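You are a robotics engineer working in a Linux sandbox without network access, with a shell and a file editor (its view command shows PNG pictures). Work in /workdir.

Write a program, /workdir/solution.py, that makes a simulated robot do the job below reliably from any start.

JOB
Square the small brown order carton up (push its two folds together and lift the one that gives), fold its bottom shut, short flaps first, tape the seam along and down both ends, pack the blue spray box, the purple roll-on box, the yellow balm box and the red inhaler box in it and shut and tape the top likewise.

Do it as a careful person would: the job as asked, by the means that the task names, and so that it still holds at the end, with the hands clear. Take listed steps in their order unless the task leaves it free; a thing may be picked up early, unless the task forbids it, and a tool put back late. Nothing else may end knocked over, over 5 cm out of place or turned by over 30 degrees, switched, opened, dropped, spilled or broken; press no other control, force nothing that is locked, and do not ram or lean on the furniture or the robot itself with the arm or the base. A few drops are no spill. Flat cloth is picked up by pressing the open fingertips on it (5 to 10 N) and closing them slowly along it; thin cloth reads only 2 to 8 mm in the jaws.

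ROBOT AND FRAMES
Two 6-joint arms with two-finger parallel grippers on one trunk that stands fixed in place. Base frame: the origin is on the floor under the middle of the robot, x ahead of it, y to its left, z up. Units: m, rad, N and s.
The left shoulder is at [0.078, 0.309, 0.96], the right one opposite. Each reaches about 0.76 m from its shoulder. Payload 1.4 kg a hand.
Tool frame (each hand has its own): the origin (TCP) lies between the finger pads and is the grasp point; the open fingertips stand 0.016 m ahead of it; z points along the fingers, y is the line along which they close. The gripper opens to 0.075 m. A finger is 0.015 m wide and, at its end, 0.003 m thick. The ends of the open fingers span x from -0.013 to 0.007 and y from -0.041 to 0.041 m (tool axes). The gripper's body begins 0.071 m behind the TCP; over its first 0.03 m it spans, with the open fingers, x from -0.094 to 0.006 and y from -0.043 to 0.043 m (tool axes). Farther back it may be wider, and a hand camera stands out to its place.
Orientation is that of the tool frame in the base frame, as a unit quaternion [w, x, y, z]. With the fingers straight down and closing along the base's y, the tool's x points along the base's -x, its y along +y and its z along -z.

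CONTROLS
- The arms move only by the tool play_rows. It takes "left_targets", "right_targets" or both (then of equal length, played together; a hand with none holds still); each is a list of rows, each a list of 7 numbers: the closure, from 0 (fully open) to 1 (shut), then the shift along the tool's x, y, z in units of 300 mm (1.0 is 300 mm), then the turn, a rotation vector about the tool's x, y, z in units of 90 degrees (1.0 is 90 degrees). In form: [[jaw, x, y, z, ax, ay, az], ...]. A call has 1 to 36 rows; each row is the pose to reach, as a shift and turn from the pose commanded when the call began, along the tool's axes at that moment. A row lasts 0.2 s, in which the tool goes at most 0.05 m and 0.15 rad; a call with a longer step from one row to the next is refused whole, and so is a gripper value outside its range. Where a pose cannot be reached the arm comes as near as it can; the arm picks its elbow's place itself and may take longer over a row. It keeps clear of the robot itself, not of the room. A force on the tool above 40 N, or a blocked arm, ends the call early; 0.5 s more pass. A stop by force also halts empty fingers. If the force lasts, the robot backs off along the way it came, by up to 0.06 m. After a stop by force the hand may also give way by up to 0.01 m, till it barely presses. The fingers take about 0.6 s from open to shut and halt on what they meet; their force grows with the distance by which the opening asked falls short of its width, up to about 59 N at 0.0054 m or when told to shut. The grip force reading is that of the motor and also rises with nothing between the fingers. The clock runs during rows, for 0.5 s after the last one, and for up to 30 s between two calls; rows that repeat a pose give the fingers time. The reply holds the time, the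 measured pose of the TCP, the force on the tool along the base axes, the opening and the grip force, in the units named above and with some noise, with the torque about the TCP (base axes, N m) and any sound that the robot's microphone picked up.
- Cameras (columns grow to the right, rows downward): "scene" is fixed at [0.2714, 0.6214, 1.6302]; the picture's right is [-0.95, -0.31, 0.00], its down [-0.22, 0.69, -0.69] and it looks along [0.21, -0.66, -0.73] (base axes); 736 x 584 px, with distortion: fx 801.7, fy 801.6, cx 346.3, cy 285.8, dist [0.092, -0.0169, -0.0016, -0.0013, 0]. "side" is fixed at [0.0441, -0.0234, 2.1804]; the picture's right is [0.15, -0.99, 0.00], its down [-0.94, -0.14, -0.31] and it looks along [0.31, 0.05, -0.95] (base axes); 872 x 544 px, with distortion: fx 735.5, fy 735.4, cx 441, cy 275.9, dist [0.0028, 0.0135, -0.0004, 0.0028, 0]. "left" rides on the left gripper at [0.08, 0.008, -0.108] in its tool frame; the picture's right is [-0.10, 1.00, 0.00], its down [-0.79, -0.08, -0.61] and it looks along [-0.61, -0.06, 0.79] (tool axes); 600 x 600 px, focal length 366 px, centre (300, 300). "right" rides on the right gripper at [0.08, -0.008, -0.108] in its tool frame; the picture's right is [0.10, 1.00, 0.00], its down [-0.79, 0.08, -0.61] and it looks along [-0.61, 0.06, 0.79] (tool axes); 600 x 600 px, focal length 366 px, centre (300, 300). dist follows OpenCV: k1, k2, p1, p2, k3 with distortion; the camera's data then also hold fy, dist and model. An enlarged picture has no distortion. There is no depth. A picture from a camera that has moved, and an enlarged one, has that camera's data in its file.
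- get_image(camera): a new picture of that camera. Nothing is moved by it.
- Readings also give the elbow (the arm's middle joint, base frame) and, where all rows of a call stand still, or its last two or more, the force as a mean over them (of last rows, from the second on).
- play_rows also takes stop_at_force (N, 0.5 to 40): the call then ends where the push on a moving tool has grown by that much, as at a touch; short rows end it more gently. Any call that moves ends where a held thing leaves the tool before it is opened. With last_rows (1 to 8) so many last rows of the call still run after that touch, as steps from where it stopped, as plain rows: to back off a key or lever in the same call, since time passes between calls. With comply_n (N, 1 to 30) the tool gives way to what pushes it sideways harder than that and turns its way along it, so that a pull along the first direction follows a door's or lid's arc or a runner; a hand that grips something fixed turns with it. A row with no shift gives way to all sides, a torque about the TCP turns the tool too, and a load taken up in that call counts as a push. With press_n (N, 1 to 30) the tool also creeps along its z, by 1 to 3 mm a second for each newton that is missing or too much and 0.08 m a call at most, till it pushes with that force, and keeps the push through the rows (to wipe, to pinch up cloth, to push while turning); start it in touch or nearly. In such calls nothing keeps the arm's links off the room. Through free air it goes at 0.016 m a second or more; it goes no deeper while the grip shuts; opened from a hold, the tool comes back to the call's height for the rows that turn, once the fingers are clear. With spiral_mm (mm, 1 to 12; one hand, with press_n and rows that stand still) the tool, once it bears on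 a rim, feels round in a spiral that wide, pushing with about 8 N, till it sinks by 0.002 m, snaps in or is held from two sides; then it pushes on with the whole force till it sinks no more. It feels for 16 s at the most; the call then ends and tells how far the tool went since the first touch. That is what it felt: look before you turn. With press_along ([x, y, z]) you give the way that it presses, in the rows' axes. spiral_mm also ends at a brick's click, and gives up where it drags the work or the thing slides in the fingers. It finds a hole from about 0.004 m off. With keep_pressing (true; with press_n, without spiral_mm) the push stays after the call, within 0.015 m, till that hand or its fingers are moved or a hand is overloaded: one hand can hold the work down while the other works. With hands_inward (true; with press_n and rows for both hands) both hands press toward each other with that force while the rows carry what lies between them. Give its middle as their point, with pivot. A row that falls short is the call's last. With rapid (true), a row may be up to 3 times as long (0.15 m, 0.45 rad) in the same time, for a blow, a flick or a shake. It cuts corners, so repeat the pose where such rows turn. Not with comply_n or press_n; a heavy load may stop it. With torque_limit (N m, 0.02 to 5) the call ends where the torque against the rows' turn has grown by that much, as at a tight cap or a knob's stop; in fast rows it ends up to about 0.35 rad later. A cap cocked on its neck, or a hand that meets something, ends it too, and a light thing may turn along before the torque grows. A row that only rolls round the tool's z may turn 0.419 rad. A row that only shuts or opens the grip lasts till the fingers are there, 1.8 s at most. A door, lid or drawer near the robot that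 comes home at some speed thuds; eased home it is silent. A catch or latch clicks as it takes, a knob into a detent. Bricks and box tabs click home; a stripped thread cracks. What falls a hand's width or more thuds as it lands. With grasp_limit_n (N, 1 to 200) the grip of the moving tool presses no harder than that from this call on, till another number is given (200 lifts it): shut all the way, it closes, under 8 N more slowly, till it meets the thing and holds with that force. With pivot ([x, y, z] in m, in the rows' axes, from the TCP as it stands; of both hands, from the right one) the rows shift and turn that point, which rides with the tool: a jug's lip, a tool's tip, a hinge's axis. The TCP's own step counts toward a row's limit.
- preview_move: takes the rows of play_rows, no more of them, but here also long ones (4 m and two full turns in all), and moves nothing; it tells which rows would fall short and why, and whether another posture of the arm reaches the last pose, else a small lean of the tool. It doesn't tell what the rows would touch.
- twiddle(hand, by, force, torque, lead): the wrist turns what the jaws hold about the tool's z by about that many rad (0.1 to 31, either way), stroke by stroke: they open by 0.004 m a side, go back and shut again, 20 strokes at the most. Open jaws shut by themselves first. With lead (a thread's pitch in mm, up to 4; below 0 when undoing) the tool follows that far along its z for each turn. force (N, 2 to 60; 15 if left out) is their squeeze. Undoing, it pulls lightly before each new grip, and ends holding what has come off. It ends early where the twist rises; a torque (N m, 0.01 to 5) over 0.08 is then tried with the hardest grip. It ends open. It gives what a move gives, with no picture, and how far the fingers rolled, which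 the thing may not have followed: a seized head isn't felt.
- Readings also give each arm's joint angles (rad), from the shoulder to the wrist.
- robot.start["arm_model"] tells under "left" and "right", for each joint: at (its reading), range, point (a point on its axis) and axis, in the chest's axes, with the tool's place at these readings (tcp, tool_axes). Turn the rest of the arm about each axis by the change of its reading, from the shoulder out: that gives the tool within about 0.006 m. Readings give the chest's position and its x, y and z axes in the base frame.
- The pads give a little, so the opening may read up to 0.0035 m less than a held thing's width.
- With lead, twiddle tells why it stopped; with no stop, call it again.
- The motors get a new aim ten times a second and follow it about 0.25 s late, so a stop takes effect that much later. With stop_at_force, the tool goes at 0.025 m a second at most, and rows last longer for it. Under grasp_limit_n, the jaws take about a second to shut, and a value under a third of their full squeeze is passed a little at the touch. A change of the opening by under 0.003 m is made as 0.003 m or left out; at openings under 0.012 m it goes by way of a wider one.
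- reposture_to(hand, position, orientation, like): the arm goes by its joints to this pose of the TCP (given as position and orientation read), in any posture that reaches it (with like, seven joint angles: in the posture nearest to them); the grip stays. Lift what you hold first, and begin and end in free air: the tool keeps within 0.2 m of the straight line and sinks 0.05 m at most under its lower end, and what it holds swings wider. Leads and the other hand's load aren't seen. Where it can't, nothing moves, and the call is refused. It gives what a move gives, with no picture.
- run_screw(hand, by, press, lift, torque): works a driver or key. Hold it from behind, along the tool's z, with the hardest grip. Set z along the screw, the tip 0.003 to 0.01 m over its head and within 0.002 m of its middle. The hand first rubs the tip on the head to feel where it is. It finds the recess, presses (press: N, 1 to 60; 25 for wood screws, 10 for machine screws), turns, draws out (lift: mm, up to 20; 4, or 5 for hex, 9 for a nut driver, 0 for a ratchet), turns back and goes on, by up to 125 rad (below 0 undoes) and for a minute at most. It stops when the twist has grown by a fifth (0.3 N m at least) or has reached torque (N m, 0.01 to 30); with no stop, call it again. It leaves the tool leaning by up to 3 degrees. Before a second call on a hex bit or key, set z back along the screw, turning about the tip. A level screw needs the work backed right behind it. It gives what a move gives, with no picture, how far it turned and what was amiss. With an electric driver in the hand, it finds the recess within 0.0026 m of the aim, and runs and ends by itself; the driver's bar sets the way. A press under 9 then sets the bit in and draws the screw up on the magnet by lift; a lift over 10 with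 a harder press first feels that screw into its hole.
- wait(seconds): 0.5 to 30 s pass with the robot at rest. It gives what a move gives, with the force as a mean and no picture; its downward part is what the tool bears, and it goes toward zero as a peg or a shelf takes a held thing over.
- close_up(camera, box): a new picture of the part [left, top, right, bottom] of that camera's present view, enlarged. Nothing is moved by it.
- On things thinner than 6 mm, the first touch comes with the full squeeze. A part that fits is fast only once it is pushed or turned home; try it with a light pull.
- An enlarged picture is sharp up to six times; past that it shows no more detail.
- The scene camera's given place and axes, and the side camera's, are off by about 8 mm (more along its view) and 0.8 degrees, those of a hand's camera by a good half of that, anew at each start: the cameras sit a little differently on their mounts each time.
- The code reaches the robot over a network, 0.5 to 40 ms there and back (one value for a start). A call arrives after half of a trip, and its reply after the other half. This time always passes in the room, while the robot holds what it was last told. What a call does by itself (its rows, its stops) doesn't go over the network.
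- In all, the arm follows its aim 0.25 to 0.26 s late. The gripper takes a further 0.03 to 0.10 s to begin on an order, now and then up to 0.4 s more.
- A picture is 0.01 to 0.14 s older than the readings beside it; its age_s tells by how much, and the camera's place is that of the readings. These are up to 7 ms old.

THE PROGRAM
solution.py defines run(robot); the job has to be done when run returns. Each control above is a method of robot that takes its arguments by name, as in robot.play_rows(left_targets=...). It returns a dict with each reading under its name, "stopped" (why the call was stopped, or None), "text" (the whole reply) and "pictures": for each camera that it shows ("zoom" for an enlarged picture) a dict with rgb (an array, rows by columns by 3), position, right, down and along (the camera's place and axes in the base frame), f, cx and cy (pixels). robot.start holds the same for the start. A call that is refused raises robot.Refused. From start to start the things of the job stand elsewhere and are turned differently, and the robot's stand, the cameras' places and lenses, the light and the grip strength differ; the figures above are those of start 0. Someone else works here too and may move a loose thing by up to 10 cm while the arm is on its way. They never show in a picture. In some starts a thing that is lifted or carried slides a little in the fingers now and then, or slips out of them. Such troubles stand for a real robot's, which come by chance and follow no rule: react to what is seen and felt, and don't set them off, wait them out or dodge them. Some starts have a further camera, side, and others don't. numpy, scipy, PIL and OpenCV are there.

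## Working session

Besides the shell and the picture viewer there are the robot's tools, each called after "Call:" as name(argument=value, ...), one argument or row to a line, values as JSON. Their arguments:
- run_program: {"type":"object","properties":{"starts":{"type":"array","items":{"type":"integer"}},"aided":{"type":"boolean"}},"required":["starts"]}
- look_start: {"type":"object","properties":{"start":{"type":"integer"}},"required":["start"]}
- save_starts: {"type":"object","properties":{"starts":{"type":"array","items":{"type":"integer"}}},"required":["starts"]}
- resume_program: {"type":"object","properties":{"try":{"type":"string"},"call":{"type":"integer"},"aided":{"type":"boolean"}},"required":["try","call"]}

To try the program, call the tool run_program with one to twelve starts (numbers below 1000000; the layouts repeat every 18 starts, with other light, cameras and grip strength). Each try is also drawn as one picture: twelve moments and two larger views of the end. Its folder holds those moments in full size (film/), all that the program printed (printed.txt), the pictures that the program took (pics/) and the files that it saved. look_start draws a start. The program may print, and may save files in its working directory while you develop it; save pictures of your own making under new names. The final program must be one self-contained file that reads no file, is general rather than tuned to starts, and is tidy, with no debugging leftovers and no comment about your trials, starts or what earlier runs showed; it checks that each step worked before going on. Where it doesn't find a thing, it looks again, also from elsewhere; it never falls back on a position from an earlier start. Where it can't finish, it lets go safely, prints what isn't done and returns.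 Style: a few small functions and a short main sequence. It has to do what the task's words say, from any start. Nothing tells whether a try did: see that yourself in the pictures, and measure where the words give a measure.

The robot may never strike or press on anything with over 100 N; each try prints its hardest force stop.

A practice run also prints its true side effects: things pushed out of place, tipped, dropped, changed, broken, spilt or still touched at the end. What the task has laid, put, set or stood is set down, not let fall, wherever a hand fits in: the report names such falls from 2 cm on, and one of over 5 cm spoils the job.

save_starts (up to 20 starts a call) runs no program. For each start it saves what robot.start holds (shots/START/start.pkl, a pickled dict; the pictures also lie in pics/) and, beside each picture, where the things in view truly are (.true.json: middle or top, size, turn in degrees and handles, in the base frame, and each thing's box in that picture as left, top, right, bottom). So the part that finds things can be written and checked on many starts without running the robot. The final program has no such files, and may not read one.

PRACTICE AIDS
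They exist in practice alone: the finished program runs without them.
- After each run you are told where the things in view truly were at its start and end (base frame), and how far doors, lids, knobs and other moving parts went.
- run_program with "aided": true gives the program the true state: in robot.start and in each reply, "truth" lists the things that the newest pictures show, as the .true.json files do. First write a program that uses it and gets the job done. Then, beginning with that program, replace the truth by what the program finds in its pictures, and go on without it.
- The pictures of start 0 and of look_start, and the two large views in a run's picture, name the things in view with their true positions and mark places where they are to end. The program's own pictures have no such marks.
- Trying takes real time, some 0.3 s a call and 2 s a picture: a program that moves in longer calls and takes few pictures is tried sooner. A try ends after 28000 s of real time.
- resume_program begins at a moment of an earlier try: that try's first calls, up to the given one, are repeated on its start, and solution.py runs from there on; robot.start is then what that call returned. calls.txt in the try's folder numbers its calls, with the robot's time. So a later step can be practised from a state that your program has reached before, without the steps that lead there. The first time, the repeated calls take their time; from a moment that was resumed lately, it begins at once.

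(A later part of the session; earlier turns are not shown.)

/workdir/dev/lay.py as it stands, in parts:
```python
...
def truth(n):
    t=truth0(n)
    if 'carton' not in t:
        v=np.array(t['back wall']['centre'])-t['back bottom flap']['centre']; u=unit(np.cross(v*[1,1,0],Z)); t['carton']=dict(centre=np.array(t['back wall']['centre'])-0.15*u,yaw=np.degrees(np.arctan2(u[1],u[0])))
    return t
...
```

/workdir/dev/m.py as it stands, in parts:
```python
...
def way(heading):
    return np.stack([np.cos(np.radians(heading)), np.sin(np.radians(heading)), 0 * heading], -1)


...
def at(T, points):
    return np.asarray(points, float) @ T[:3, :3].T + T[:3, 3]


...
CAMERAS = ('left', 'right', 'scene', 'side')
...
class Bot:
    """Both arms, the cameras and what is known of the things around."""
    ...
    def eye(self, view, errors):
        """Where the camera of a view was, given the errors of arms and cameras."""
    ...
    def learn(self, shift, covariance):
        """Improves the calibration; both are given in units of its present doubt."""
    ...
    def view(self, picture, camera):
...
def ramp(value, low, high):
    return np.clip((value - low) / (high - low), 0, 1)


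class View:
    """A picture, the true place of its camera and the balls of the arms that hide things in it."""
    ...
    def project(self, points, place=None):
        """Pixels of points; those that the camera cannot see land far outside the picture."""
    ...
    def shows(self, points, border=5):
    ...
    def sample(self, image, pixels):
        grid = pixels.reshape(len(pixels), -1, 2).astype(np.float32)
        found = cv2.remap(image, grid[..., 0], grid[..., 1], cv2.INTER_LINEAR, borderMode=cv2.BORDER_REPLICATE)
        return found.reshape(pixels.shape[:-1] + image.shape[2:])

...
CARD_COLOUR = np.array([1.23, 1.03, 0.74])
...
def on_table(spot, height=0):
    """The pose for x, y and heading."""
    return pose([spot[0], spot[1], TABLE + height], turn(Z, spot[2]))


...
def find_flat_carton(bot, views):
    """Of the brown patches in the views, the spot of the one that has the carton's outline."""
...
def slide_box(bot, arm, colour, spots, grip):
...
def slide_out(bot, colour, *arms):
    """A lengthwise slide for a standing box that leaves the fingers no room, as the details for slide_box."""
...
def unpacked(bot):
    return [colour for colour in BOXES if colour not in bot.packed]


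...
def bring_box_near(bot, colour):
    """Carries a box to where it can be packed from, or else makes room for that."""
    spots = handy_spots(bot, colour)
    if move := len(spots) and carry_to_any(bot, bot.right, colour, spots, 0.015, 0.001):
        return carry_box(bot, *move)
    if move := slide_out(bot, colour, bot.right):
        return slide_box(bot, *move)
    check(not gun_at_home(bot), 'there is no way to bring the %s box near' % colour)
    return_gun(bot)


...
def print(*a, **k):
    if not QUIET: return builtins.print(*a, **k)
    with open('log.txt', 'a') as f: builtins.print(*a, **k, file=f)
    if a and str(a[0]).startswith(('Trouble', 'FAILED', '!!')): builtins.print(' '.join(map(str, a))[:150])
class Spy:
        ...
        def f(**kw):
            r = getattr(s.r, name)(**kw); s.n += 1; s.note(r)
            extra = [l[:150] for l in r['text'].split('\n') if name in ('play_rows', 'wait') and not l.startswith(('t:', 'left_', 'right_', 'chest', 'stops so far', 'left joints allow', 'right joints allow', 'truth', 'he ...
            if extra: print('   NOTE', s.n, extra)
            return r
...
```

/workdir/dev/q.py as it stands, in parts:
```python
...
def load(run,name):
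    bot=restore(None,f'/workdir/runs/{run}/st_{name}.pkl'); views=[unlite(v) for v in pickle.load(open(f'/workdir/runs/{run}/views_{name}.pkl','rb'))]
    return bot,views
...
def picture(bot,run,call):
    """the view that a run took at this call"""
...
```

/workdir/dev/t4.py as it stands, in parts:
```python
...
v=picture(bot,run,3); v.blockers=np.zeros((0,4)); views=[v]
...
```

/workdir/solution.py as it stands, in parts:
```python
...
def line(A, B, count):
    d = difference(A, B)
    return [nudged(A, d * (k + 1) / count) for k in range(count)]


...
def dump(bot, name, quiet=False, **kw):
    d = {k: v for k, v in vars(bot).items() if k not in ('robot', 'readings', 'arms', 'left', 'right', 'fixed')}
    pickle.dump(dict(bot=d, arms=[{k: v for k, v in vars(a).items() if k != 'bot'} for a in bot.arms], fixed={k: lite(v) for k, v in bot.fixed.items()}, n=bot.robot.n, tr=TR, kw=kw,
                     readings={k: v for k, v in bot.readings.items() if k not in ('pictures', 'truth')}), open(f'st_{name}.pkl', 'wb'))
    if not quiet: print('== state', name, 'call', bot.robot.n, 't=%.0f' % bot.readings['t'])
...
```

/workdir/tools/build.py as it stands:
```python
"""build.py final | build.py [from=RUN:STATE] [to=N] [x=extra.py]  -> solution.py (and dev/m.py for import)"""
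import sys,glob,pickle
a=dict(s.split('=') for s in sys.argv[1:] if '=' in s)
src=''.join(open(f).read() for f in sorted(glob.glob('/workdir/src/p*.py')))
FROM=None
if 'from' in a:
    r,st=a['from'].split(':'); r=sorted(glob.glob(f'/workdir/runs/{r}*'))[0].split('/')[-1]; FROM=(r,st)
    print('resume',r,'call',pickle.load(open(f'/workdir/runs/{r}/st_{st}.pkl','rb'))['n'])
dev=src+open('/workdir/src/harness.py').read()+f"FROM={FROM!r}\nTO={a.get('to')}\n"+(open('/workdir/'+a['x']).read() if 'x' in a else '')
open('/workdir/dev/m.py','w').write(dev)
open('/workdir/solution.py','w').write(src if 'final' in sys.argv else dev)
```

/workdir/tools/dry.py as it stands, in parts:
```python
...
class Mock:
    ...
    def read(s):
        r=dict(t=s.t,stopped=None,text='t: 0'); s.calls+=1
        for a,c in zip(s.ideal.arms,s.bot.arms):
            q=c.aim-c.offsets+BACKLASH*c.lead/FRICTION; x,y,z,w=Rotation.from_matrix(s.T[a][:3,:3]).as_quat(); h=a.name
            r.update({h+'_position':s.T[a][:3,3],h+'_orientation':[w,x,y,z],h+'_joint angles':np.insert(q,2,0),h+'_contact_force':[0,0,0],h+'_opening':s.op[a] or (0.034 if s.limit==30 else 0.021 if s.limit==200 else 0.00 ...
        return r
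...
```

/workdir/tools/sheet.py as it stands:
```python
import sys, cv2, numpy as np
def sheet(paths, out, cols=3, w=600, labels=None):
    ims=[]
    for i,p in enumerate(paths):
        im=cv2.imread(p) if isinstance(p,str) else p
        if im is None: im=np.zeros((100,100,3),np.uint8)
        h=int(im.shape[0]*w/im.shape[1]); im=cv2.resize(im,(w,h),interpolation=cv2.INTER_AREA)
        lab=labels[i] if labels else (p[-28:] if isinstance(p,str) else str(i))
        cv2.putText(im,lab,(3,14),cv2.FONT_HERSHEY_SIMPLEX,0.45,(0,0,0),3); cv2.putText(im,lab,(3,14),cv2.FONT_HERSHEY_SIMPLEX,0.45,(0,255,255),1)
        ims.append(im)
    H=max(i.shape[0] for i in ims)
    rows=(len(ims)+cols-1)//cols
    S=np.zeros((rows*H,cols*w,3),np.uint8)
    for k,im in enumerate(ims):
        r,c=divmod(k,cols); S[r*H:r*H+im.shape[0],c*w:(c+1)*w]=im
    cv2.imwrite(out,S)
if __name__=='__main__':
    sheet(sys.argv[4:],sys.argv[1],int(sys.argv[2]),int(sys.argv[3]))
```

View /workdir/v/a.png

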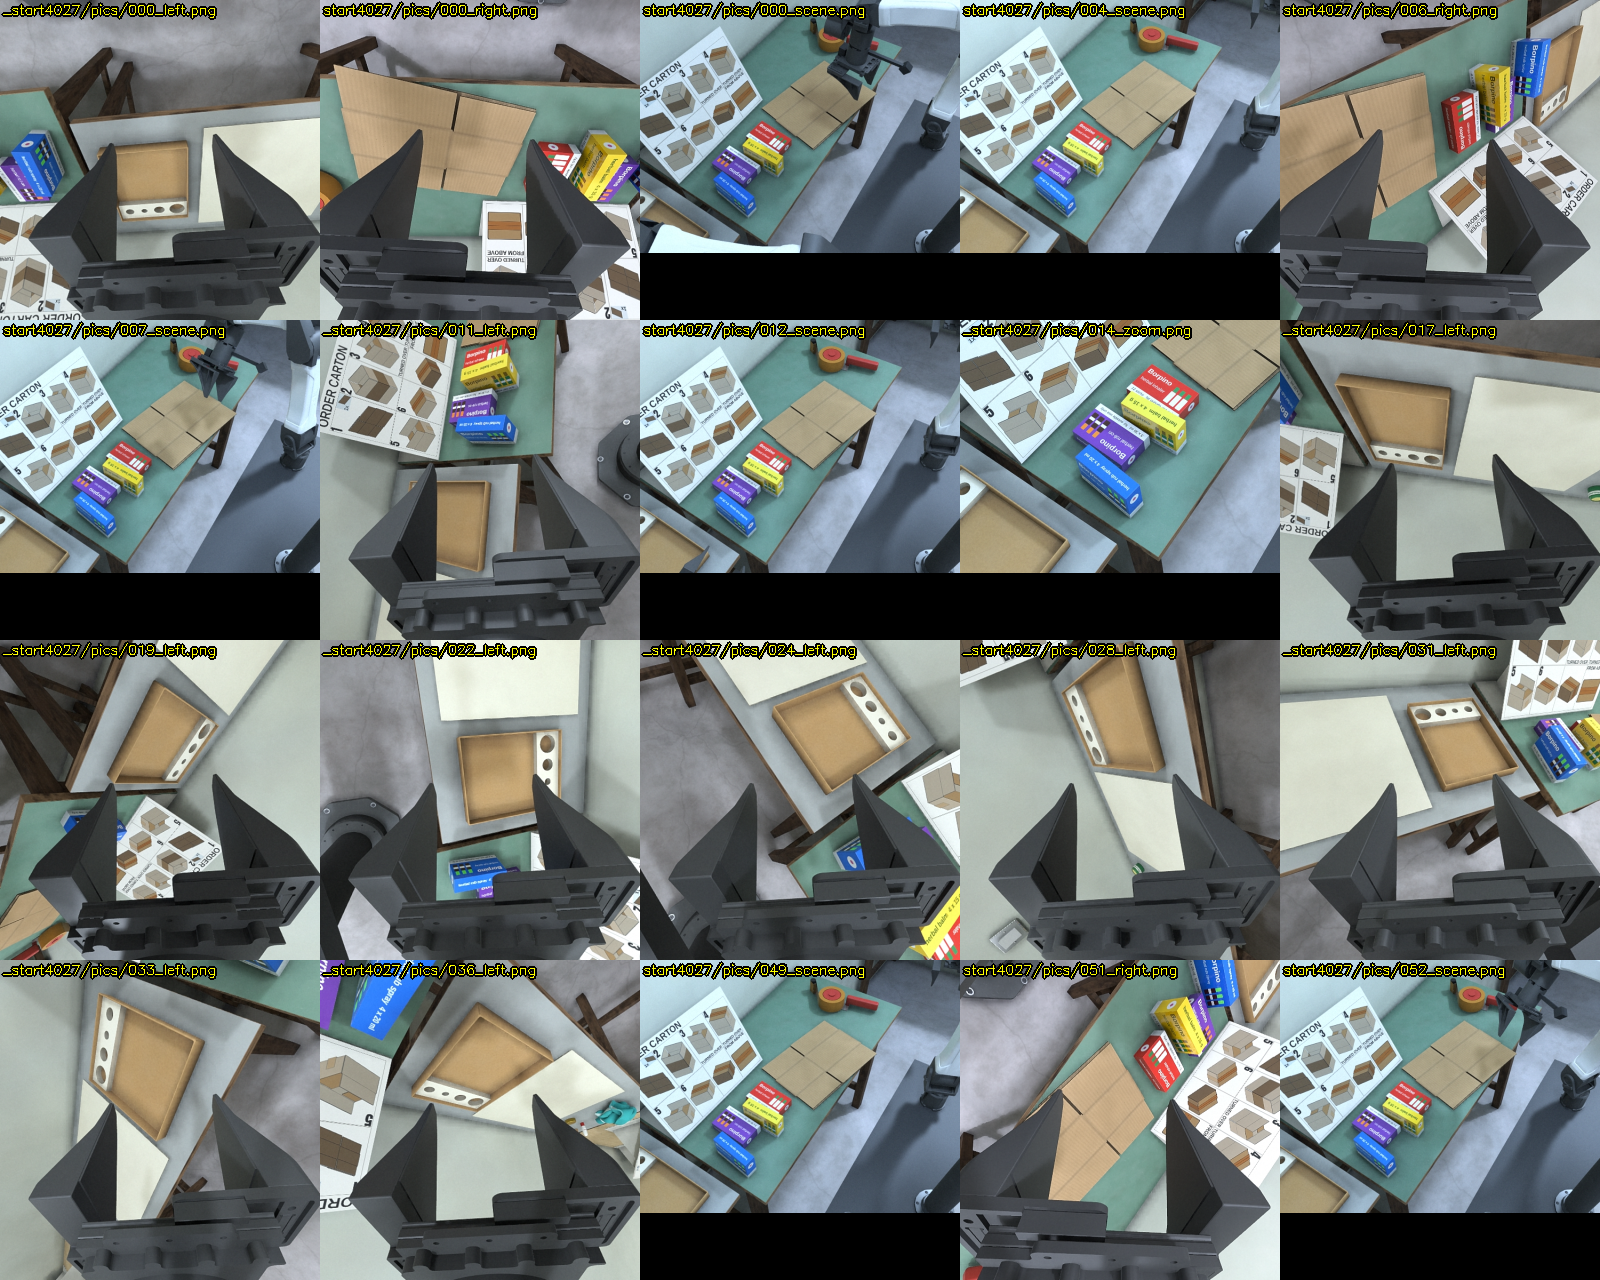

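```bash
cd /workdir; sed -n 1,13p src/p3*.py; grep -n "tints" src/p*.py; grep -n "def view" -A14 src/p2_arm.py; grep -n "class Bot" -A22 src/p2_arm.py; cat > dev/u9.py <<'E'
import m,glob,json,os,lay
from m import *
from PIL import Image
m.QUIET=False
def pic(f):
    d=json.load(open(f[:-4]+'.json')); d['rgb']=np.array(Image.open(f).convert('RGB')); return d
def samples():
    S={}
    for d in glob.glob('/workdir/shots/*')+sorted(glob.glob('/workdir/runs/1[5-6]*_start*')):
        n=int(d.split('/')[-1].split('start')[-1])
        if n in S or not os.path.exists(d+'/pics/000_side.png') or 'runs' in d and n<100: continue
        S[n]=d
    for n,d in sorted(S.items()):
        k=lay.truth(n%18)['carton']; spot=np.r_[(np.array(k['centre'])+0.075*way(k['yaw']))[:2],k['yaw']]
        pts=at(on_table(spot,0.009),np.random.default_rng(0).uniform(-0.1,0.1,(200,3))*[1,1,0])
        for cam in ('scene','side','right'):
            p=pic(f'{d}/pics/000_{cam}.png'); v=View(p,cam); v.blockers=np.zeros((1,4)); ok=v.shows(pts)
            if ok.sum()<40: continue
            c=v.sample(v.rgb,v.project(pts[ok])).reshape(-1,3); c=c[(c.max(1)>70)&(c[:,0]>1.1*c[:,2])]
            if len(c)>30: yield n,cam,p,np.median(c,0)
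def est(rgb,mode):
    x=rgb[::4,::4].reshape(-1,3).astype(float); x=x[(x.max(1)<250)&(x.min(1)>60)]
    if mode=='white': x=x[x.min(1)>np.percentile(x.min(1),85)]; t=np.median(x/x.mean(1,keepdims=True),0)
    elif mode=='grey': x=x[x.min(1)>0.75*x.max(1)]; t=np.median(x/x.mean(1,keepdims=True),0)
    elif mode=='none': t=np.ones(3)
    return t/t.mean()
if __name__=='__main__':
    D=list(samples()); print(len(D))
    for cams in (('scene',),('side',),('right',)):
      for mode in ('none','white','grey'):
        H=np.array([cv2.cvtColor((c/est(p['rgb'],mode)/255).astype(np.float32)[None,None],cv2.COLOR_RGB2HSV)[0,0] for n,cam,p,c in D if cam in cams])
        print(cams,mode,len(H),'hue',np.percentile(H[:,0],[0,5,50,95,100]).round(1),'sat',np.percentile(H[:,1],[0,5,50,95,100]).round(2))
    print([(n,cam,cv2.cvtColor((c/255).astype(np.float32)[None,None],cv2.COLOR_RGB2HSV)[0,0].round(2)) for n,cam,p,c in D if n in(4027,4016)])
E
cd dev; python3 u9.py
```

```text
# ---------------------------------------------------------------------------- seeing

# hue, half width of hue, least and most saturation, least brightness
COLOURS = {'brown': (32, 11, 0.24, 0.68, 0.12), 'orange': (31, 10, 0.53, 2, 0.2),
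           'green': (140, 45, 0.13, 0.5, 0.1), 'white': (0, 200, -1, 0.17, 0.55),
           'blue': (217, 18, 0.3, 2, 0.15), 'purple': (272, 22, 0.25, 2, 0.12),
           'yellow': (53, 9, 0.42, 2, 0.2), 'red': (3, 13, 0.42, 2, 0.15), 'dark': (0, 200, -1, 0.2, -1)}


def ramp(value, low, high):
    return np.clip((value - low) / (high - low), 0, 1)


src/p2_arm.py:331:        self.tints, self.flat, self.clamped = {}, {}, set()
src/p2_arm.py:421:        view, k = View(picture, camera, self.tints.get(camera, 1)), CAMERAS.index(camera)
src/p4_things.py:145:        bot.tints[view.camera] = np.clip(bot.tints.get(view.camera, 1) * tint / tint.mean(), 0.85, 1.15)
420:    def view(self, picture, camera):
421-        view, k = View(picture, camera, self.tints.get(camera, 1)), CAMERAS.index(camera)
422-        view.encoders = self.arms[k].encoders if k < 2 else None
423-        view.place = self.eye(view, self.errors)
424-        view.rates = np.column_stack([difference(view.place, self.eye(view, self.errors + step)) / 1e-5
425-                                      for step in 1e-5 * np.eye(len(self.errors))])
426-        shake = view.rates[:, 18 * k:][:, :6] * JOINT_NOISE if k < 2 else np.zeros((6, 6))
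427-        view.noise = np.linalg.cholesky(shake @ shake.T + 0.0004 ** 2 * np.eye(6))
428-        balls = np.concatenate([arm.balls(arm.joints)[:-len(arm.cargo) or None] for arm in self.arms])
429-        view.blockers = np.c_[at(inverse(view.place), balls[:, :3]), balls[:, 3]]
430-        return view
431-
432-    def look(self, arm):
433-        return self.view(self.robot.get_image(camera=arm.name)['pictures'][arm.name], arm.name)
434-
321:class Bot:
322-    """Both arms, the cameras and what is known of the things around."""
323-
324-    def __init__(self, robot):
325-        self.robot, self.readings = robot, robot.start
326-        self.arms = self.left, self.right = Arm(self, 'left'), Arm(self, 'right')
327-        self.obstacles, self.places = {}, {}
328-        self.errors, self.root = np.zeros(len(ERROR_SPREAD)), np.diag(ERROR_SPREAD)
329-        self.fixed = {name: View(picture, name) for name, picture in robot.start['pictures'].items()
330-                      if name in CAMERAS[2:]}
331-        self.tints, self.flat, self.clamped = {}, {}, set()
332-        self.fold, self.flaps, self.lying, self.upright = 2, np.zeros(4), True, False
333-        self.seams, self.packed, self.snapped = 0, [], False
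334-
335-    def send(self, orders, patience=10, **options):
336-        """Plays commanded poses, given as equally long lists by arm. A loaded arm gets time to come to rest."""
337-        paths = {arm: [arm.command] for arm in orders}
338-        for poses in zip(*orders.values()):
339-            count = int(max(steps_between(paths[arm][-1], T, 0.048, 8.3) for arm, T in zip(orders, poses))) + 1
340-            for arm, T in zip(orders, poses):
341-                paths[arm] += line(paths[arm][-1], T, count)
342-        length, pause = len(next(iter(paths.values()))), 3 * any(arm.busy for arm in orders)
343-        for first in range(1, length, 33):
245
('scene',) none 82 hue [28.2 31.4 34.  37.9 42.3] sat [0.24 0.35 0.43 0.49 0.59]
('scene',) white 82 hue [29.9 30.6 33.5 35.2 36.8] sat [0.35 0.37 0.39 0.42 0.47]
('scene',) grey 82 hue [19.2 30.4 31.9 34.5 35. ] sat [0.36 0.37 0.39 0.41 0.46]
('side',) none 81 hue [27.6 31.3 33.8 39.1 48.2] sat [0.13 0.32 0.42 0.48 0.51]
('side',) white 81 hue [ 29.7  30.3  32.7  36.7 217.8] sat [0.01 0.35 0.38 0.41 0.43]
('side',) grey 81 hue [ 29.8  30.5  33.   35.7 256.1] sat [0.01 0.36 0.39 0.4  0.41]
('right',) none 82 hue [30.7 31.5 33.9 38.5 40.1] sat [0.32 0.35 0.43 0.48 0.5 ]
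('right',) white 82 hue [27.1 30.  34.5 37.1 38. ] sat [0.35 0.37 0.39 0.41 0.41]
('right',) grey 82 hue [15.6 19.1 32.7 35.3 36. ] sat [0.36 0.38 0.4  0.44 0.45]
[(4016, 'scene', array([33.17,  0.4 ,  0.57], dtype=float32)), (4016, 'side', array([31.58,  0.41,  0.56], dtype=float32)), (4016, 'right', array([32.78,  0.42,  0.67], dtype=float32)), (4027, 'scene', array([42.3 ,  0.24,  0.52], dtype=float32)), (4027, 'side', array([34.28,  0.34,  0.63], dtype=float32)), (4027, 'right', array([34.91,  0.33,  0.67], dtype=float32))]
```

```bash
cd /workdir/dev; cat > u10.py <<'E'
from u9 import *
import pickle
R={c:[] for c in CAMERAS}
for f in sorted(glob.glob('/workdir/runs/1[56][0-9]_start*/st_1.pkl')):
    t=pickle.load(open(f,'rb'))['bot']['tints']; d=os.path.dirname(f)
    for cam in t:
        p=pic(f'{d}/pics/000_{cam}.png')['rgb'][::4,::4].reshape(-1,3).astype(float)
        x=p[p.max(1)<250]; x=x[x.min(1)>np.percentile(x.min(1),90)]; e=np.median(x/x.mean(1,keepdims=True),0)
        R[cam].append((t[cam],e))
for cam,v in R.items():
    t,e=np.array(v).transpose(1,0,2); r=e/t
    print(cam,len(t),'raw sd',t.std(0),'max',np.abs(t-1).max(0),'| nominal',np.median(r,0),'sd',r.std(0),'max',np.abs(r/np.median(r,0)-1).max(0))
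print(CARD_COLOUR)
E
python3 u10.py; grep -n "CARD_COLOUR" ../src/*.py | head -2
```

```text
left 34 raw sd [0.045 0.011 0.048] max [0.145 0.036 0.142] | nominal [1.022 1.015 0.971] sd [0.015 0.013 0.022] max [0.037 0.035 0.063]
right 34 raw sd [0.026 0.01  0.029] max [0.072 0.025 0.068] | nominal [1.015 1.012 0.973] sd [0.008 0.012 0.012] max [0.017 0.029 0.029]
scene 29 raw sd [0.034 0.01  0.038] max [0.086 0.026 0.085] | nominal [1.008 1.013 0.974] sd [0.01  0.008 0.013] max [0.021 0.021 0.028]
side 24 raw sd [0.031 0.009 0.033] max [0.074 0.022 0.069] | nominal [1.013 1.016 0.97 ] sd [0.011 0.01  0.013] max [0.027 0.021 0.026]
[1.23 1.03 0.74]
../src/p4_things.py:6:CARD_COLOUR = np.array([1.23, 1.03, 0.74])
../src/p4_things.py:144:        tint = np.median(view.sample(view.rgb, view.project(points[view.shows(points)])), axis=0) / CARD_COLOUR
```

```bash
cd /workdir; python3 - <<'E'
import sys; sys.path.insert(0,'tools'); from ed import *
sub(p2,"        self.tints, self.flat, self.clamped = {}, {}, set()\n","        self.tints = {name: colour_cast(picture) for name, picture in robot.start['pictures'].items()}\n        self.flat, self.clamped = {}, set()\n")
sub(p3,'''def ramp(value, low, high):
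    return np.clip((value - low) / (high - low), 0, 1)
''','''def ramp(value, low, high):
    return np.clip((value - low) / (high - low), 0, 1)


def colour_cast(picture):
    """A first guess at a camera's colour cast, from the palest things that it shows; they are a warm white."""
    pixels = picture['rgb'][::4, ::4].reshape(-1, 3) + 1.0
    pixels = pixels[pixels.max(1) < 250]
    pale = pixels[pixels.min(1) >= np.percentile(pixels.min(1), 90)]
    return np.clip(np.median(pale / pale.mean(1, keepdims=True), 0) / [1.015, 1.014, 0.972], 0.8, 1.2)
''')
sub(p4,"tint / tint.mean(), 0.85, 1.15)","tint / tint.mean(), 0.8, 1.2)")
E
python3 tools/build.py; cd dev; cat > u11.py <<'E'
from u9 import *
import pickle
class R: pass
Bot.view=m._view
for n in (4027,4016):
    d=f'/workdir/runs/168_start{n}/pics/'; r=R(); r.start=pickle.load(open(f'/workdir/shots/{n%18}/start.pkl','rb')); r.start['pictures']={c:pic(d+f'000_{c}.png') for c in ('left','right','scene')}
    bot=Bot(r); print(bot.tints)
    bot.learn(0 * bot.errors, np.eye(len(bot.errors)))
    for a in bot.arms: pass
    v=bot.view(pic(sorted(glob.glob(d+'*_scene.png'))[1]),'scene'); v.blockers=np.zeros((1,4)); print(find_flat_carton(bot,[v]))
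E
python3 u11.py; cd ..; P=runs/168_start4016/pics; python3 tools/sheet.py v/a.png 6 260 $(ls $P/*.png | grep -v side | head -18); cd dev; python3 u4.py 251; grep -E "Trouble|box|!!" /tmp/mock2/251/out.txt | tail -12 | cut -c1-140
```

```text
{'left': array([0.988, 1.014, 0.995]), 'right': array([0.959, 0.967, 1.076]), 'scene': array([0.884, 0.998, 1.118])}
[   0.462   -0.362 -101.765]
{'left': array([0.866, 1.027, 1.112]), 'right': array([1.009, 1.009, 0.979]), 'scene': array([0.997, 0.983, 1.029])}
[  0.45   -0.255 -71.486]
  212 carry_box right blue [ 0.689 -0.478 -1.152]  0s
== 4 stand the boxes aside: call 212 t=291 real 5 cpu 5
  615 carry_box right red [  0.354  -0.346 146.775]  0s
  665 carry_box right purple [  0.352  -0.344 147.93 ]  0s
  702 carry_box right yellow [ 0.672 -0.43   1.224]  0s
!! call 731 pack_boxes:2656 bring_box_near:2585
Trouble: there is no way to bring the blue box near
!! call 739 pack_boxes:2656 bring_box_near:2585
Trouble: there is no way to bring the blue box near
!! call 747 pack_boxes:2656 bring_box_near:2585
Trouble: there is no way to bring the blue box near
FAILED at call 747 run:2815 Trouble('gave up')
```

View /workdir/v/a.png

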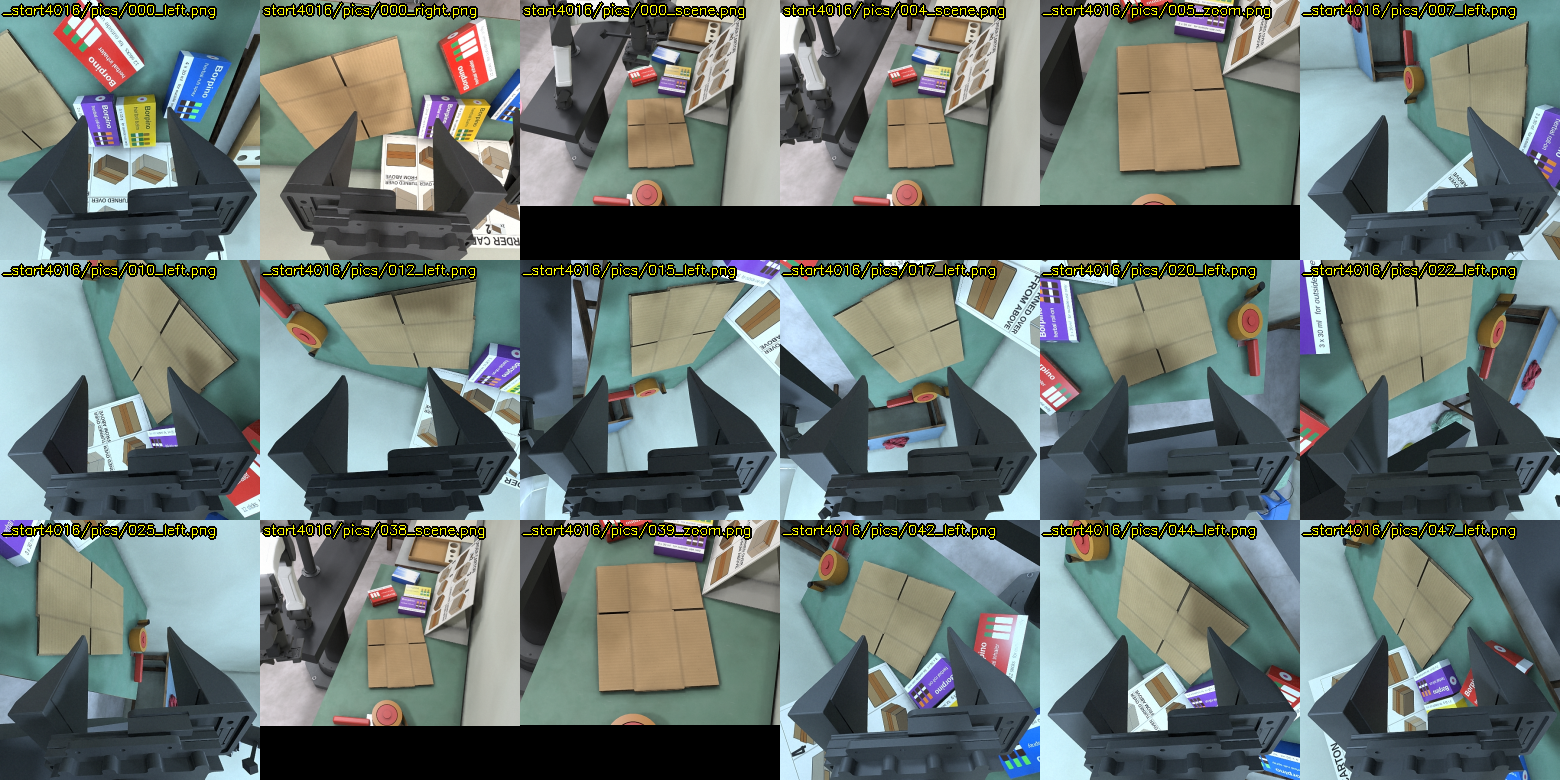

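View /workdir/v/b.png

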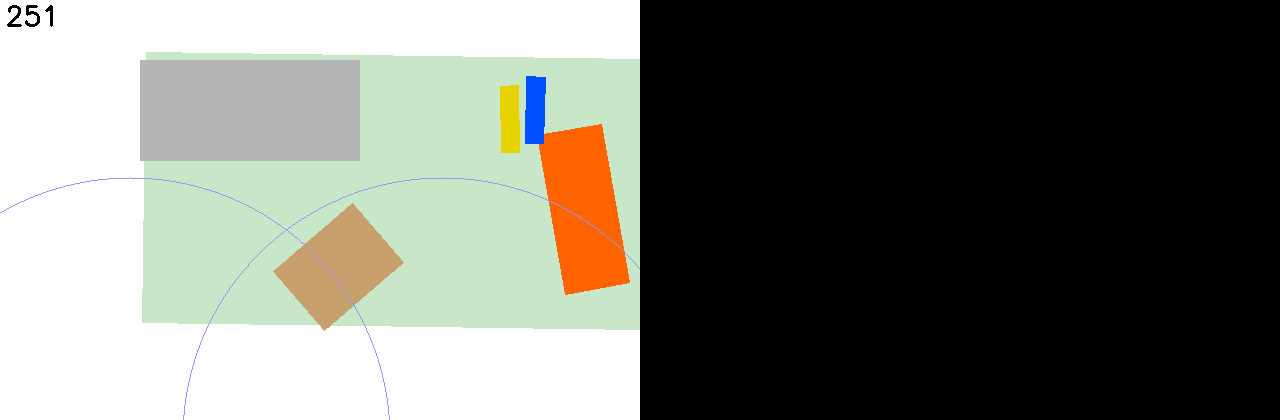

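```bash
cd /workdir; python3 - <<'E'
import sys; sys.path.insert(0,'tools'); from ed import *
sub(pp,'''    if move := slide_out(bot, colour, bot.right):
        return slide_box(bot, *move)
''','''    for waiting in unpacked(bot):
        if move := slide_out(bot, waiting, bot.right):
            return slide_box(bot, *move)
''')
E
python3 tools/build.py; cp dev/m.py /tmp/frozen/m.py; python3 -c "import black" 2>&1 | tail -1; awk 'length($0)>120 {print FILENAME":"FNR":"$0}' src/p*.py | sed 's#src/##'
```

```text
ModuleNotFoundError: No module named 'black'
p2_arm.py:106:        position, orientation, like = (self.reading(what).tolist() for what in ('position', 'orientation', 'joint angles'))
p2_arm.py:109:            self.bot.readings = self.bot.robot.reposture_to(hand=self.name, position=position, orientation=orientation, like=like)
p2_arm.py:186:            gap = np.minimum(gap, gap_to_shape(balls[..., balls.reshape(-1, *balls.shape[-2:])[0, :, 3] > 0.009, :], touch))
p2_arm.py:228:        return shifted(T, -unit(gap) * max(0, np.linalg.norm(gap) - 0.058 - 0.003 * np.linalg.norm(self.push[0] + self.weight[0])))
p2_arm.py:271:        if not self.other.busy and gap_between_arms(self.balls(goal, opening), self.other.balls(self.other.joints)) < -0.003:
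p2_arm.py:345:            rows, parts = {}, {arm: path[first:first + 33] + path[-1:] * pause * (first + 33 >= length) for arm, path in paths.items()}
p2_arm.py:347:                rows[arm.name + '_targets'] = [[1 - arm.opening / OPEN] + (T[:3, 3] / 0.3).tolist() + (rotation_vector(T) / (np.pi / 2)).tolist()
p2_arm.py:361:        short = {arm: shortfall(reply['text'], arm) for arm in self.arms if arm.name + ' hand out of reach' in reply['text']}
p4_things.py:180:            fits.append(Fit(bot, lying_carton, [x, y, wrap(heading + 90, 180) - 90], [0.02, 0.02, 5], views, ('brown',), 0.03))
p4_things.py:192:        views += [look_at(arm, [0.42, -0.1 * arm.side, TABLE], distances=(0.36, 0.55), slopes=(45, 85))] + bot.look_fixed()
p4_things.py:249:        return (np.minimum(local - local.min(0), local.max(0) - local) < 0.012).sum() * (np.diff(np.ptp(local, axis=0))[0] > 0)
p4_things.py:299:    red = np.array([[np.prod(view.share(at(on_table(spot, GUN_LEVEL), handle), 'red')) for view in views] for spot in spots])
p4_things.py:305:    fits = [Fit(bot, lambda s: gun_shape(on_table(s, GUN_LEVEL)), spot, [0.02, 0.02, 10], views, ('orange', 'red'), 0.015)
p4_things.py:327:    allowed &= gap_to_shape(np.insert(grid.points + (TABLE + GUN_LEVEL) * Z, 3, 0, -1)[:, :, None], bot.obstacles['gun']) > 0.01
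p5_boxes.py:216:        frames = [shifted(turned(start, start[:3, 0], roll, at(start, -size / 2 * [0, 1, 1])), 0.003 * (0 < roll < 90) * Z)
p5_boxes.py:260:    length = np.maximum(np.linalg.norm((goals - start)[:, :2], axis=1), np.abs(wrap(goals[:, 2] - start[2], 180)) / TURN_RATE['box'])
p5_boxes.py:261:    goals = goals[np.argsort(0.4 * length + np.linalg.norm(goals[:, :2] - [0.38, -0.02], axis=1) + np.abs(goals[:, 2] - 90) / 500)]
p5_boxes.py:276:    shifts = np.array([0 * X] + [length * way(heading) for length in (0.03, 0.06, 0.1, 0.15) for heading in range(0, 360, 5)])
p5_boxes.py:286:BOX_LOAD = np.array(list(itertools.product((-0.05, -0.017, 0.017, 0.05), [0], (0.018, 0.041, 0.064), [0.02]))), BOX[2] / 2 * Z, 1.2
p5_boxes.py:340:    fits = [Fit(bot, lambda x: moved(shape, placed(x)), np.r_[0 * Y, np.radians(angle) * Y], [0.008, 0.002, 0.005, 0.02, 0.1, 0.02],
p5_boxes.py:381:    """The first goal to which the arm can carry a box, that far from other things and with that score for the right hand."""
p5_boxes.py:426:    anywhere = [table_spot(bot, store_depth(bot) + x, y, 0) for x in (0, 0.025, 0.05) for y in np.arange(-0.26, 0.02, 0.01)]
p6_square.py:47:        with contextlib.suppress(Trouble), supposing(bot, carton=block_on_table(bot.places['carton'], (0.34, 0.34, height))):
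p6_square.py:81:    options = [[front @ tip_at(point, turn(Z, spin) @ turn(Y, lean) @ facing(90, 90 - tilt), offset) for point in points]
p6_square.py:159:        backing = (stop, inward * u - 3 * Z) if fold < 105 else (shifted(stop, -0.002 * (fold - 85) * u + 0.006 * Z), 0 * Z)
p7_close.py:20:    """The shape for a spot, the angle between the walls, those of the upper flaps, and maybe how it and its legs lean."""
p7_close.py:22:    return carton_shape(turned(K, K[:3, 0], lean, at(K, TOP * Z)), x[3], x[4:8], np.array([far, 0, near, 0]) + 90 * bot.upright)
p7_close.py:33:    return Fit(bot, lambda x: standing_carton(bot, x), np.r_[spot, bot.fold, flaps, 0, 0, 0], spread, views, CARD_AND_TAPE,
p7_close.py:68:    views, folded = [bot.look(arm) for arm in arms] + bot.look_fixed(at(standing_pose(bot), 0.03 * Z), 0.25), bot.flaps > 10
p7_close.py:93:    return flap_frame(bot, k, angle) @ inverse(unfolded) @ pose(unfolded[:3, 3] * [0, 1, 1] + [x, 0, r], facing(180, pitch))
p7_close.py:102:    return free_spot_near(bot, [0.415 - 0.4 * aside, aside - 0.17, 131], 0.1, 0.017, (LONG + 0.01, WIDE + 0.01), (0.27, 0.05))
p7_close.py:116:        options.append([backed(inside, 0.075), inside] + [T @ hold for T in [tilted] + carried] + [backed(carried[-1] @ hold, 0.075)])
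p7_close.py:147:        rolled = [on_table(spot, stand_height(bot) * way(roll)[1] + (WIDE / 2 + CARD) * way(roll)[0] + lift) @ pose(0, turn(X, roll - 90))
p7_close.py:148:                  for spot, roll, lift in zip(spots[[0, 0, 1, 2, 2, 2]], (0, 40, 70, 90, 90, 90), (0, 0.035, 0.03, 0.03, 0.012, 0))]
p7_close.py:196:        holds = {left: pinch(bot, FAR, 0.04, 0.06, 45, bot.flaps[FAR]), right: pinch(bot, NEAR, -0.05, 0.06, 62, bot.flaps[NEAR])}
p7_close.py:238:    K = approach(bot, {left: (shifted(ready[left], [0.03, 0, 0.03]), 0.05), right: (shifted(ready[right], 0.04 * Z), OPEN)})
p7_close.py:245:    left.press(0 * Z, K @ shifted(by_left(97)[0], [0.03, 0, 0.035]), K @ shifted(by_left(97)[0], [0.09, 0, 0.06]), step=0.012)
p7_close.py:316:        return against_flap(bot, NEAR, angle, 0.057, 0.066 * X, facing(195, np.interp(angle, (35, 90), (35, 50))), TIP - 0.02 * Y)
p8_tape.py:16:SHIFT_GRIPS = [gun_grip(0, lean, along) for lean, along in ((22, -0.06), (32, -0.06), (42, -0.06), (50, -0.06), (16, -0.053))]
p8_tape.py:21:    options = np.array([on_table(spot, GUN_LEVEL + lift) for spot in spots for lift in (0, 0.05)]) @ np.array(grips)[:, None]
p8_tape.py:71:    spots = np.array([spot_of(pose(bot.right.shoulder + r * way(azimuth), turn(Z, azimuth + swing)) @ pose(-WORK_GRIP[:3, 3]))
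p8_tape.py:72:                      for r in np.arange(0.26, 0.45, 0.03) for azimuth in range(-105, -15, 4) for swing in (73, 80, 90)])
p8_tape.py:75:    return spots[np.argsort(-np.minimum(gap, 0.04) - 5 * np.minimum(inside - 0.1, 0) - 0.1 * np.minimum(apart, 0.36))][:40]
p8_tape.py:152:    choices = list(itertools.product((0.01, 0.025, 0.04, 0.055, -0.02), (-0.052, -0.06), [R for R in tools if takes_hold(-R[2])]))
p8_tape.py:154:    way_on = joined([gun_bulk(K @ gun_pose(*place)) for place in ((0, CREST, 78), (0.085, CREST, 42), (END, TOP, 40), (END, TAPE_END, 38))])
p8_tape.py:183:    """Runs the roller on along the seam and down the left end, and leaves it; tells whether the strip is in one piece."""
p8_tape.py:208:    points = at(T, np.array(list(itertools.product((-0.004, 0, 0.004), (-0.05, -0.04, -0.01, 0, 0.01, 0.04, 0.05), [0]))))
p8_tape.py:219:    patches += [pose([side * (LONG / 2 + CARD), 0, TOP - drop], turn(Y, 90 * side)) for side in (-1, 1) for drop in (0.015, 0.035)]
p8_tape.py:224:            last[arm] = look_at(arm, at(standing_pose(bot), [-0.07 * arm.side, 0, TOP]), last[arm], distances=(0.22, 0.45),
p8_tape.py:227:        check(accept_carton(bot, fit_carton(bot, bot.places['carton'], [90] * 4, views, 0.015, 2)), 'the flaps are not shut')
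p8b_pack.py:146:    tops = at(K, np.array(list(itertools.product(np.arange(-0.09, 0.091, 0.004), np.arange(-0.05, 0.051, 0.01), [FLOOR + BOX[2]]))))
p9_main.py:20:        bot.obstacles['carton'] = block_on_table(bot.places['carton'], (LONG + 0.02, WIDE + 0.02, stand_height(bot) + LEGS))
```

```bash
cd /workdir && ls src tools && wc -l src/* && python3 tools/build.py && timeout 200 python3 tools/dry.py 0 2>&1 | tail -15
```

```text
src:
harness.py
p1_geometry.py
p2_arm.py
p3_vision.py
p4_things.py
p5_boxes.py
p6_square.py
p7_close.py
p8_tape.py
p8b_pack.py
p9_main.py

tools:
build.py
dry.py
dry2.py
dryall.sh
ed.py
ends.py
pic.py
plot.py
sheet.py
tapeshift.py
   225 src/harness.py
   150 src/p1_geometry.py
   452 src/p2_arm.py
   255 src/p3_vision.py
   403 src/p4_things.py
   467 src/p5_boxes.py
   184 src/p6_square.py
   346 src/p7_close.py
   243 src/p8_tape.py
   170 src/p8b_pack.py
    73 src/p9_main.py
  2968 total

t=1701 calls=647 leafletL/pick_box:1588=-1
```

```bash
cd /workdir && cat tools/build.py && cat /tmp/unused.py
```

```text
"""build.py final | build.py [from=RUN:STATE] [to=N] [x=extra.py]  -> solution.py (and dev/m.py for import)"""
import sys,glob,pickle
a=dict(s.split('=') for s in sys.argv[1:] if '=' in s)
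src=''.join(open(f).read() for f in sorted(glob.glob('/workdir/src/p*.py')))
FROM=None
if 'from' in a:
    r,st=a['from'].split(':'); r=sorted(glob.glob(f'/workdir/runs/{r}*'))[0].split('/')[-1]; FROM=(r,st)
    print('resume',r,'call',pickle.load(open(f'/workdir/runs/{r}/st_{st}.pkl','rb'))['n'])
dev=src+open('/workdir/src/harness.py').read()+f"FROM={FROM!r}\nTO={a.get('to')}\n"+(open('/workdir/'+a['x']).read() if 'x' in a else '')
open('/workdir/dev/m.py','w').write(dev)
open('/workdir/solution.py','w').write(src if 'final' in sys.argv else dev)
import ast,re,collections
s=open('/workdir/solution.py').read()
t=ast.parse(s)
names=collections.Counter()
defs=[]
for n in t.body:
    if isinstance(n,(ast.FunctionDef,ast.ClassDef)):
        defs.append(n.name)
        if isinstance(n,ast.ClassDef):
            for m in n.body:
                if isinstance(m,ast.FunctionDef) and not m.name.startswith('__'): defs.append(n.name+'.'+m.name)
    elif isinstance(n,ast.Assign):
        for tg in n.targets:
            for x in ast.walk(tg):
                if isinstance(x,ast.Name): defs.append(x.id)
    elif isinstance(n,(ast.Import,ast.ImportFrom)):
        for a in n.names: defs.append(a.asname or a.name)
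c=collections.Counter(defs)
print('dups',[k for k,v in c.items() if v>1])
for d in defs:
    b=d.split('.')[-1]
    if len(re.findall(r'\b'+b+r'\b',s))<2: print('unused',d)
for n in ast.walk(t):
    if isinstance(n,ast.FunctionDef):
        L=n.end_lineno-n.lineno+1
        if L>42: print('long',n.name,L)
        st={x.id for x in ast.walk(n) if isinstance(x,ast.Name) and isinstance(x.ctx,ast.Store)}
        ld={x.id for x in ast.walk(n) if isinstance(x,ast.Name) and isinstance(x.ctx,ast.Load)}
        u=[x for x in st-ld if x!='_']
        a=[x.arg for x in n.args.args if x.arg not in ld and x.arg not in('self','_')]
        if u or a: print('unused local',n.name,u,a)
```

```bash
cd /workdir && cp -r src /tmp/src_1348 && cat > /tmp/wrap.py <<'EOF'
import ast,glob,io,tokenize
LIM=120
def best_break(src,row):
    toks=list(tokenize.generate_tokens(io.StringIO(src).readline))
    lines=src.split('\n'); line=lines[row-1]
    stack=[]; cands=[]
    for i,t in enumerate(toks):
        if t.start[0]>row: break
        if t.type==tokenize.OP and t.string in '([{': stack.append(t.end[1]); continue
        if t.type==tokenize.OP and t.string in ')]}':
            stack.pop(); continue
        if t.start[0]!=row or not stack: continue
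        nxt=toks[i+1]
        if t.string==',' and t.type==tokenize.OP and nxt.start[0]==row and nxt.type not in (tokenize.NL,tokenize.COMMENT):
            cands.append((len(stack),0,t.end[1],nxt.start[1],stack[-1]))
        if t.type==tokenize.NAME and t.string in('for','if','and','or') and line[:t.start[1]].strip():
            cands.append((len(stack),-1,t.start[1],t.start[1],stack[-1]))
    ok=[c for c in cands if c[2]<=LIM and c[4]+len(line)-c[3]<=LIM and c[2]>c[4]+8]
    if not ok: return None
    c=min(ok,key=lambda c:(c[0],c[1],-c[2]))
    return [line[:c[2]].rstrip(),' '*c[4]+line[c[3]:]]
for f in sorted(glob.glob('/workdir/src/p*.py')):
    src=open(f).read(); ref=ast.dump(ast.parse(src)); row=1
    while row<=len(src.split('\n')):
        lines=src.split('\n')
        if len(lines[row-1])>LIM:
            b=best_break(src,row)
            if b:
                new='\n'.join(lines[:row-1]+b+lines[row:])
                if ast.dump(ast.parse(new))==ref: src=new
        row+=1
    open(f,'w').write(src)
EOF
python3 /tmp/wrap.py; python3 tools/build.py final; awk 'length>120{print FILENAME":"FNR": "length": "$0}' src/p*.py; python3 /tmp/unused.py; python3 - <<'EOF'
import ast,glob
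a=''.join(open(f).read() for f in sorted(glob.glob('/tmp/src_1348/p*.py')))
print('same AST:',ast.dump(ast.parse(a))==ast.dump(ast.parse(open('/workdir/solution.py').read())))
EOF
grep -n -i -E "open\(|pickle|truth|debug|start [0-9]|trial|imwrite" solution.py | head
```

```text
src/p2_arm.py:231: 131:         return shifted(T, -unit(gap) * max(0, np.linalg.norm(gap) - 0.058 - 0.003 * np.linalg.norm(self.push[0] + self.weight[0])))
src/p2_arm.py:352: 145:                 rows[arm.name + '_targets'] = [[1 - arm.opening / OPEN] + (T[:3, 3] / 0.3).tolist() + (rotation_vector(T) / (np.pi / 2)).tolist()
src/p5_boxes.py:387: 125:     """The first goal to which the arm can carry a box, that far from other things and with that score for the right hand."""
src/p7_close.py:20: 122:     """The shape for a spot, the angle between the walls, those of the upper flaps, and maybe how it and its legs lean."""
src/p7_close.py:153: 138:         rolled = [on_table(spot, stand_height(bot) * way(roll)[1] + (WIDE / 2 + CARD) * way(roll)[0] + lift) @ pose(0, turn(X, roll - 90))
src/p8_tape.py:190: 122:     """Runs the roller on along the seam and down the left end, and leaves it; tells whether the strip is in one piece."""
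dups []
same AST: True
```

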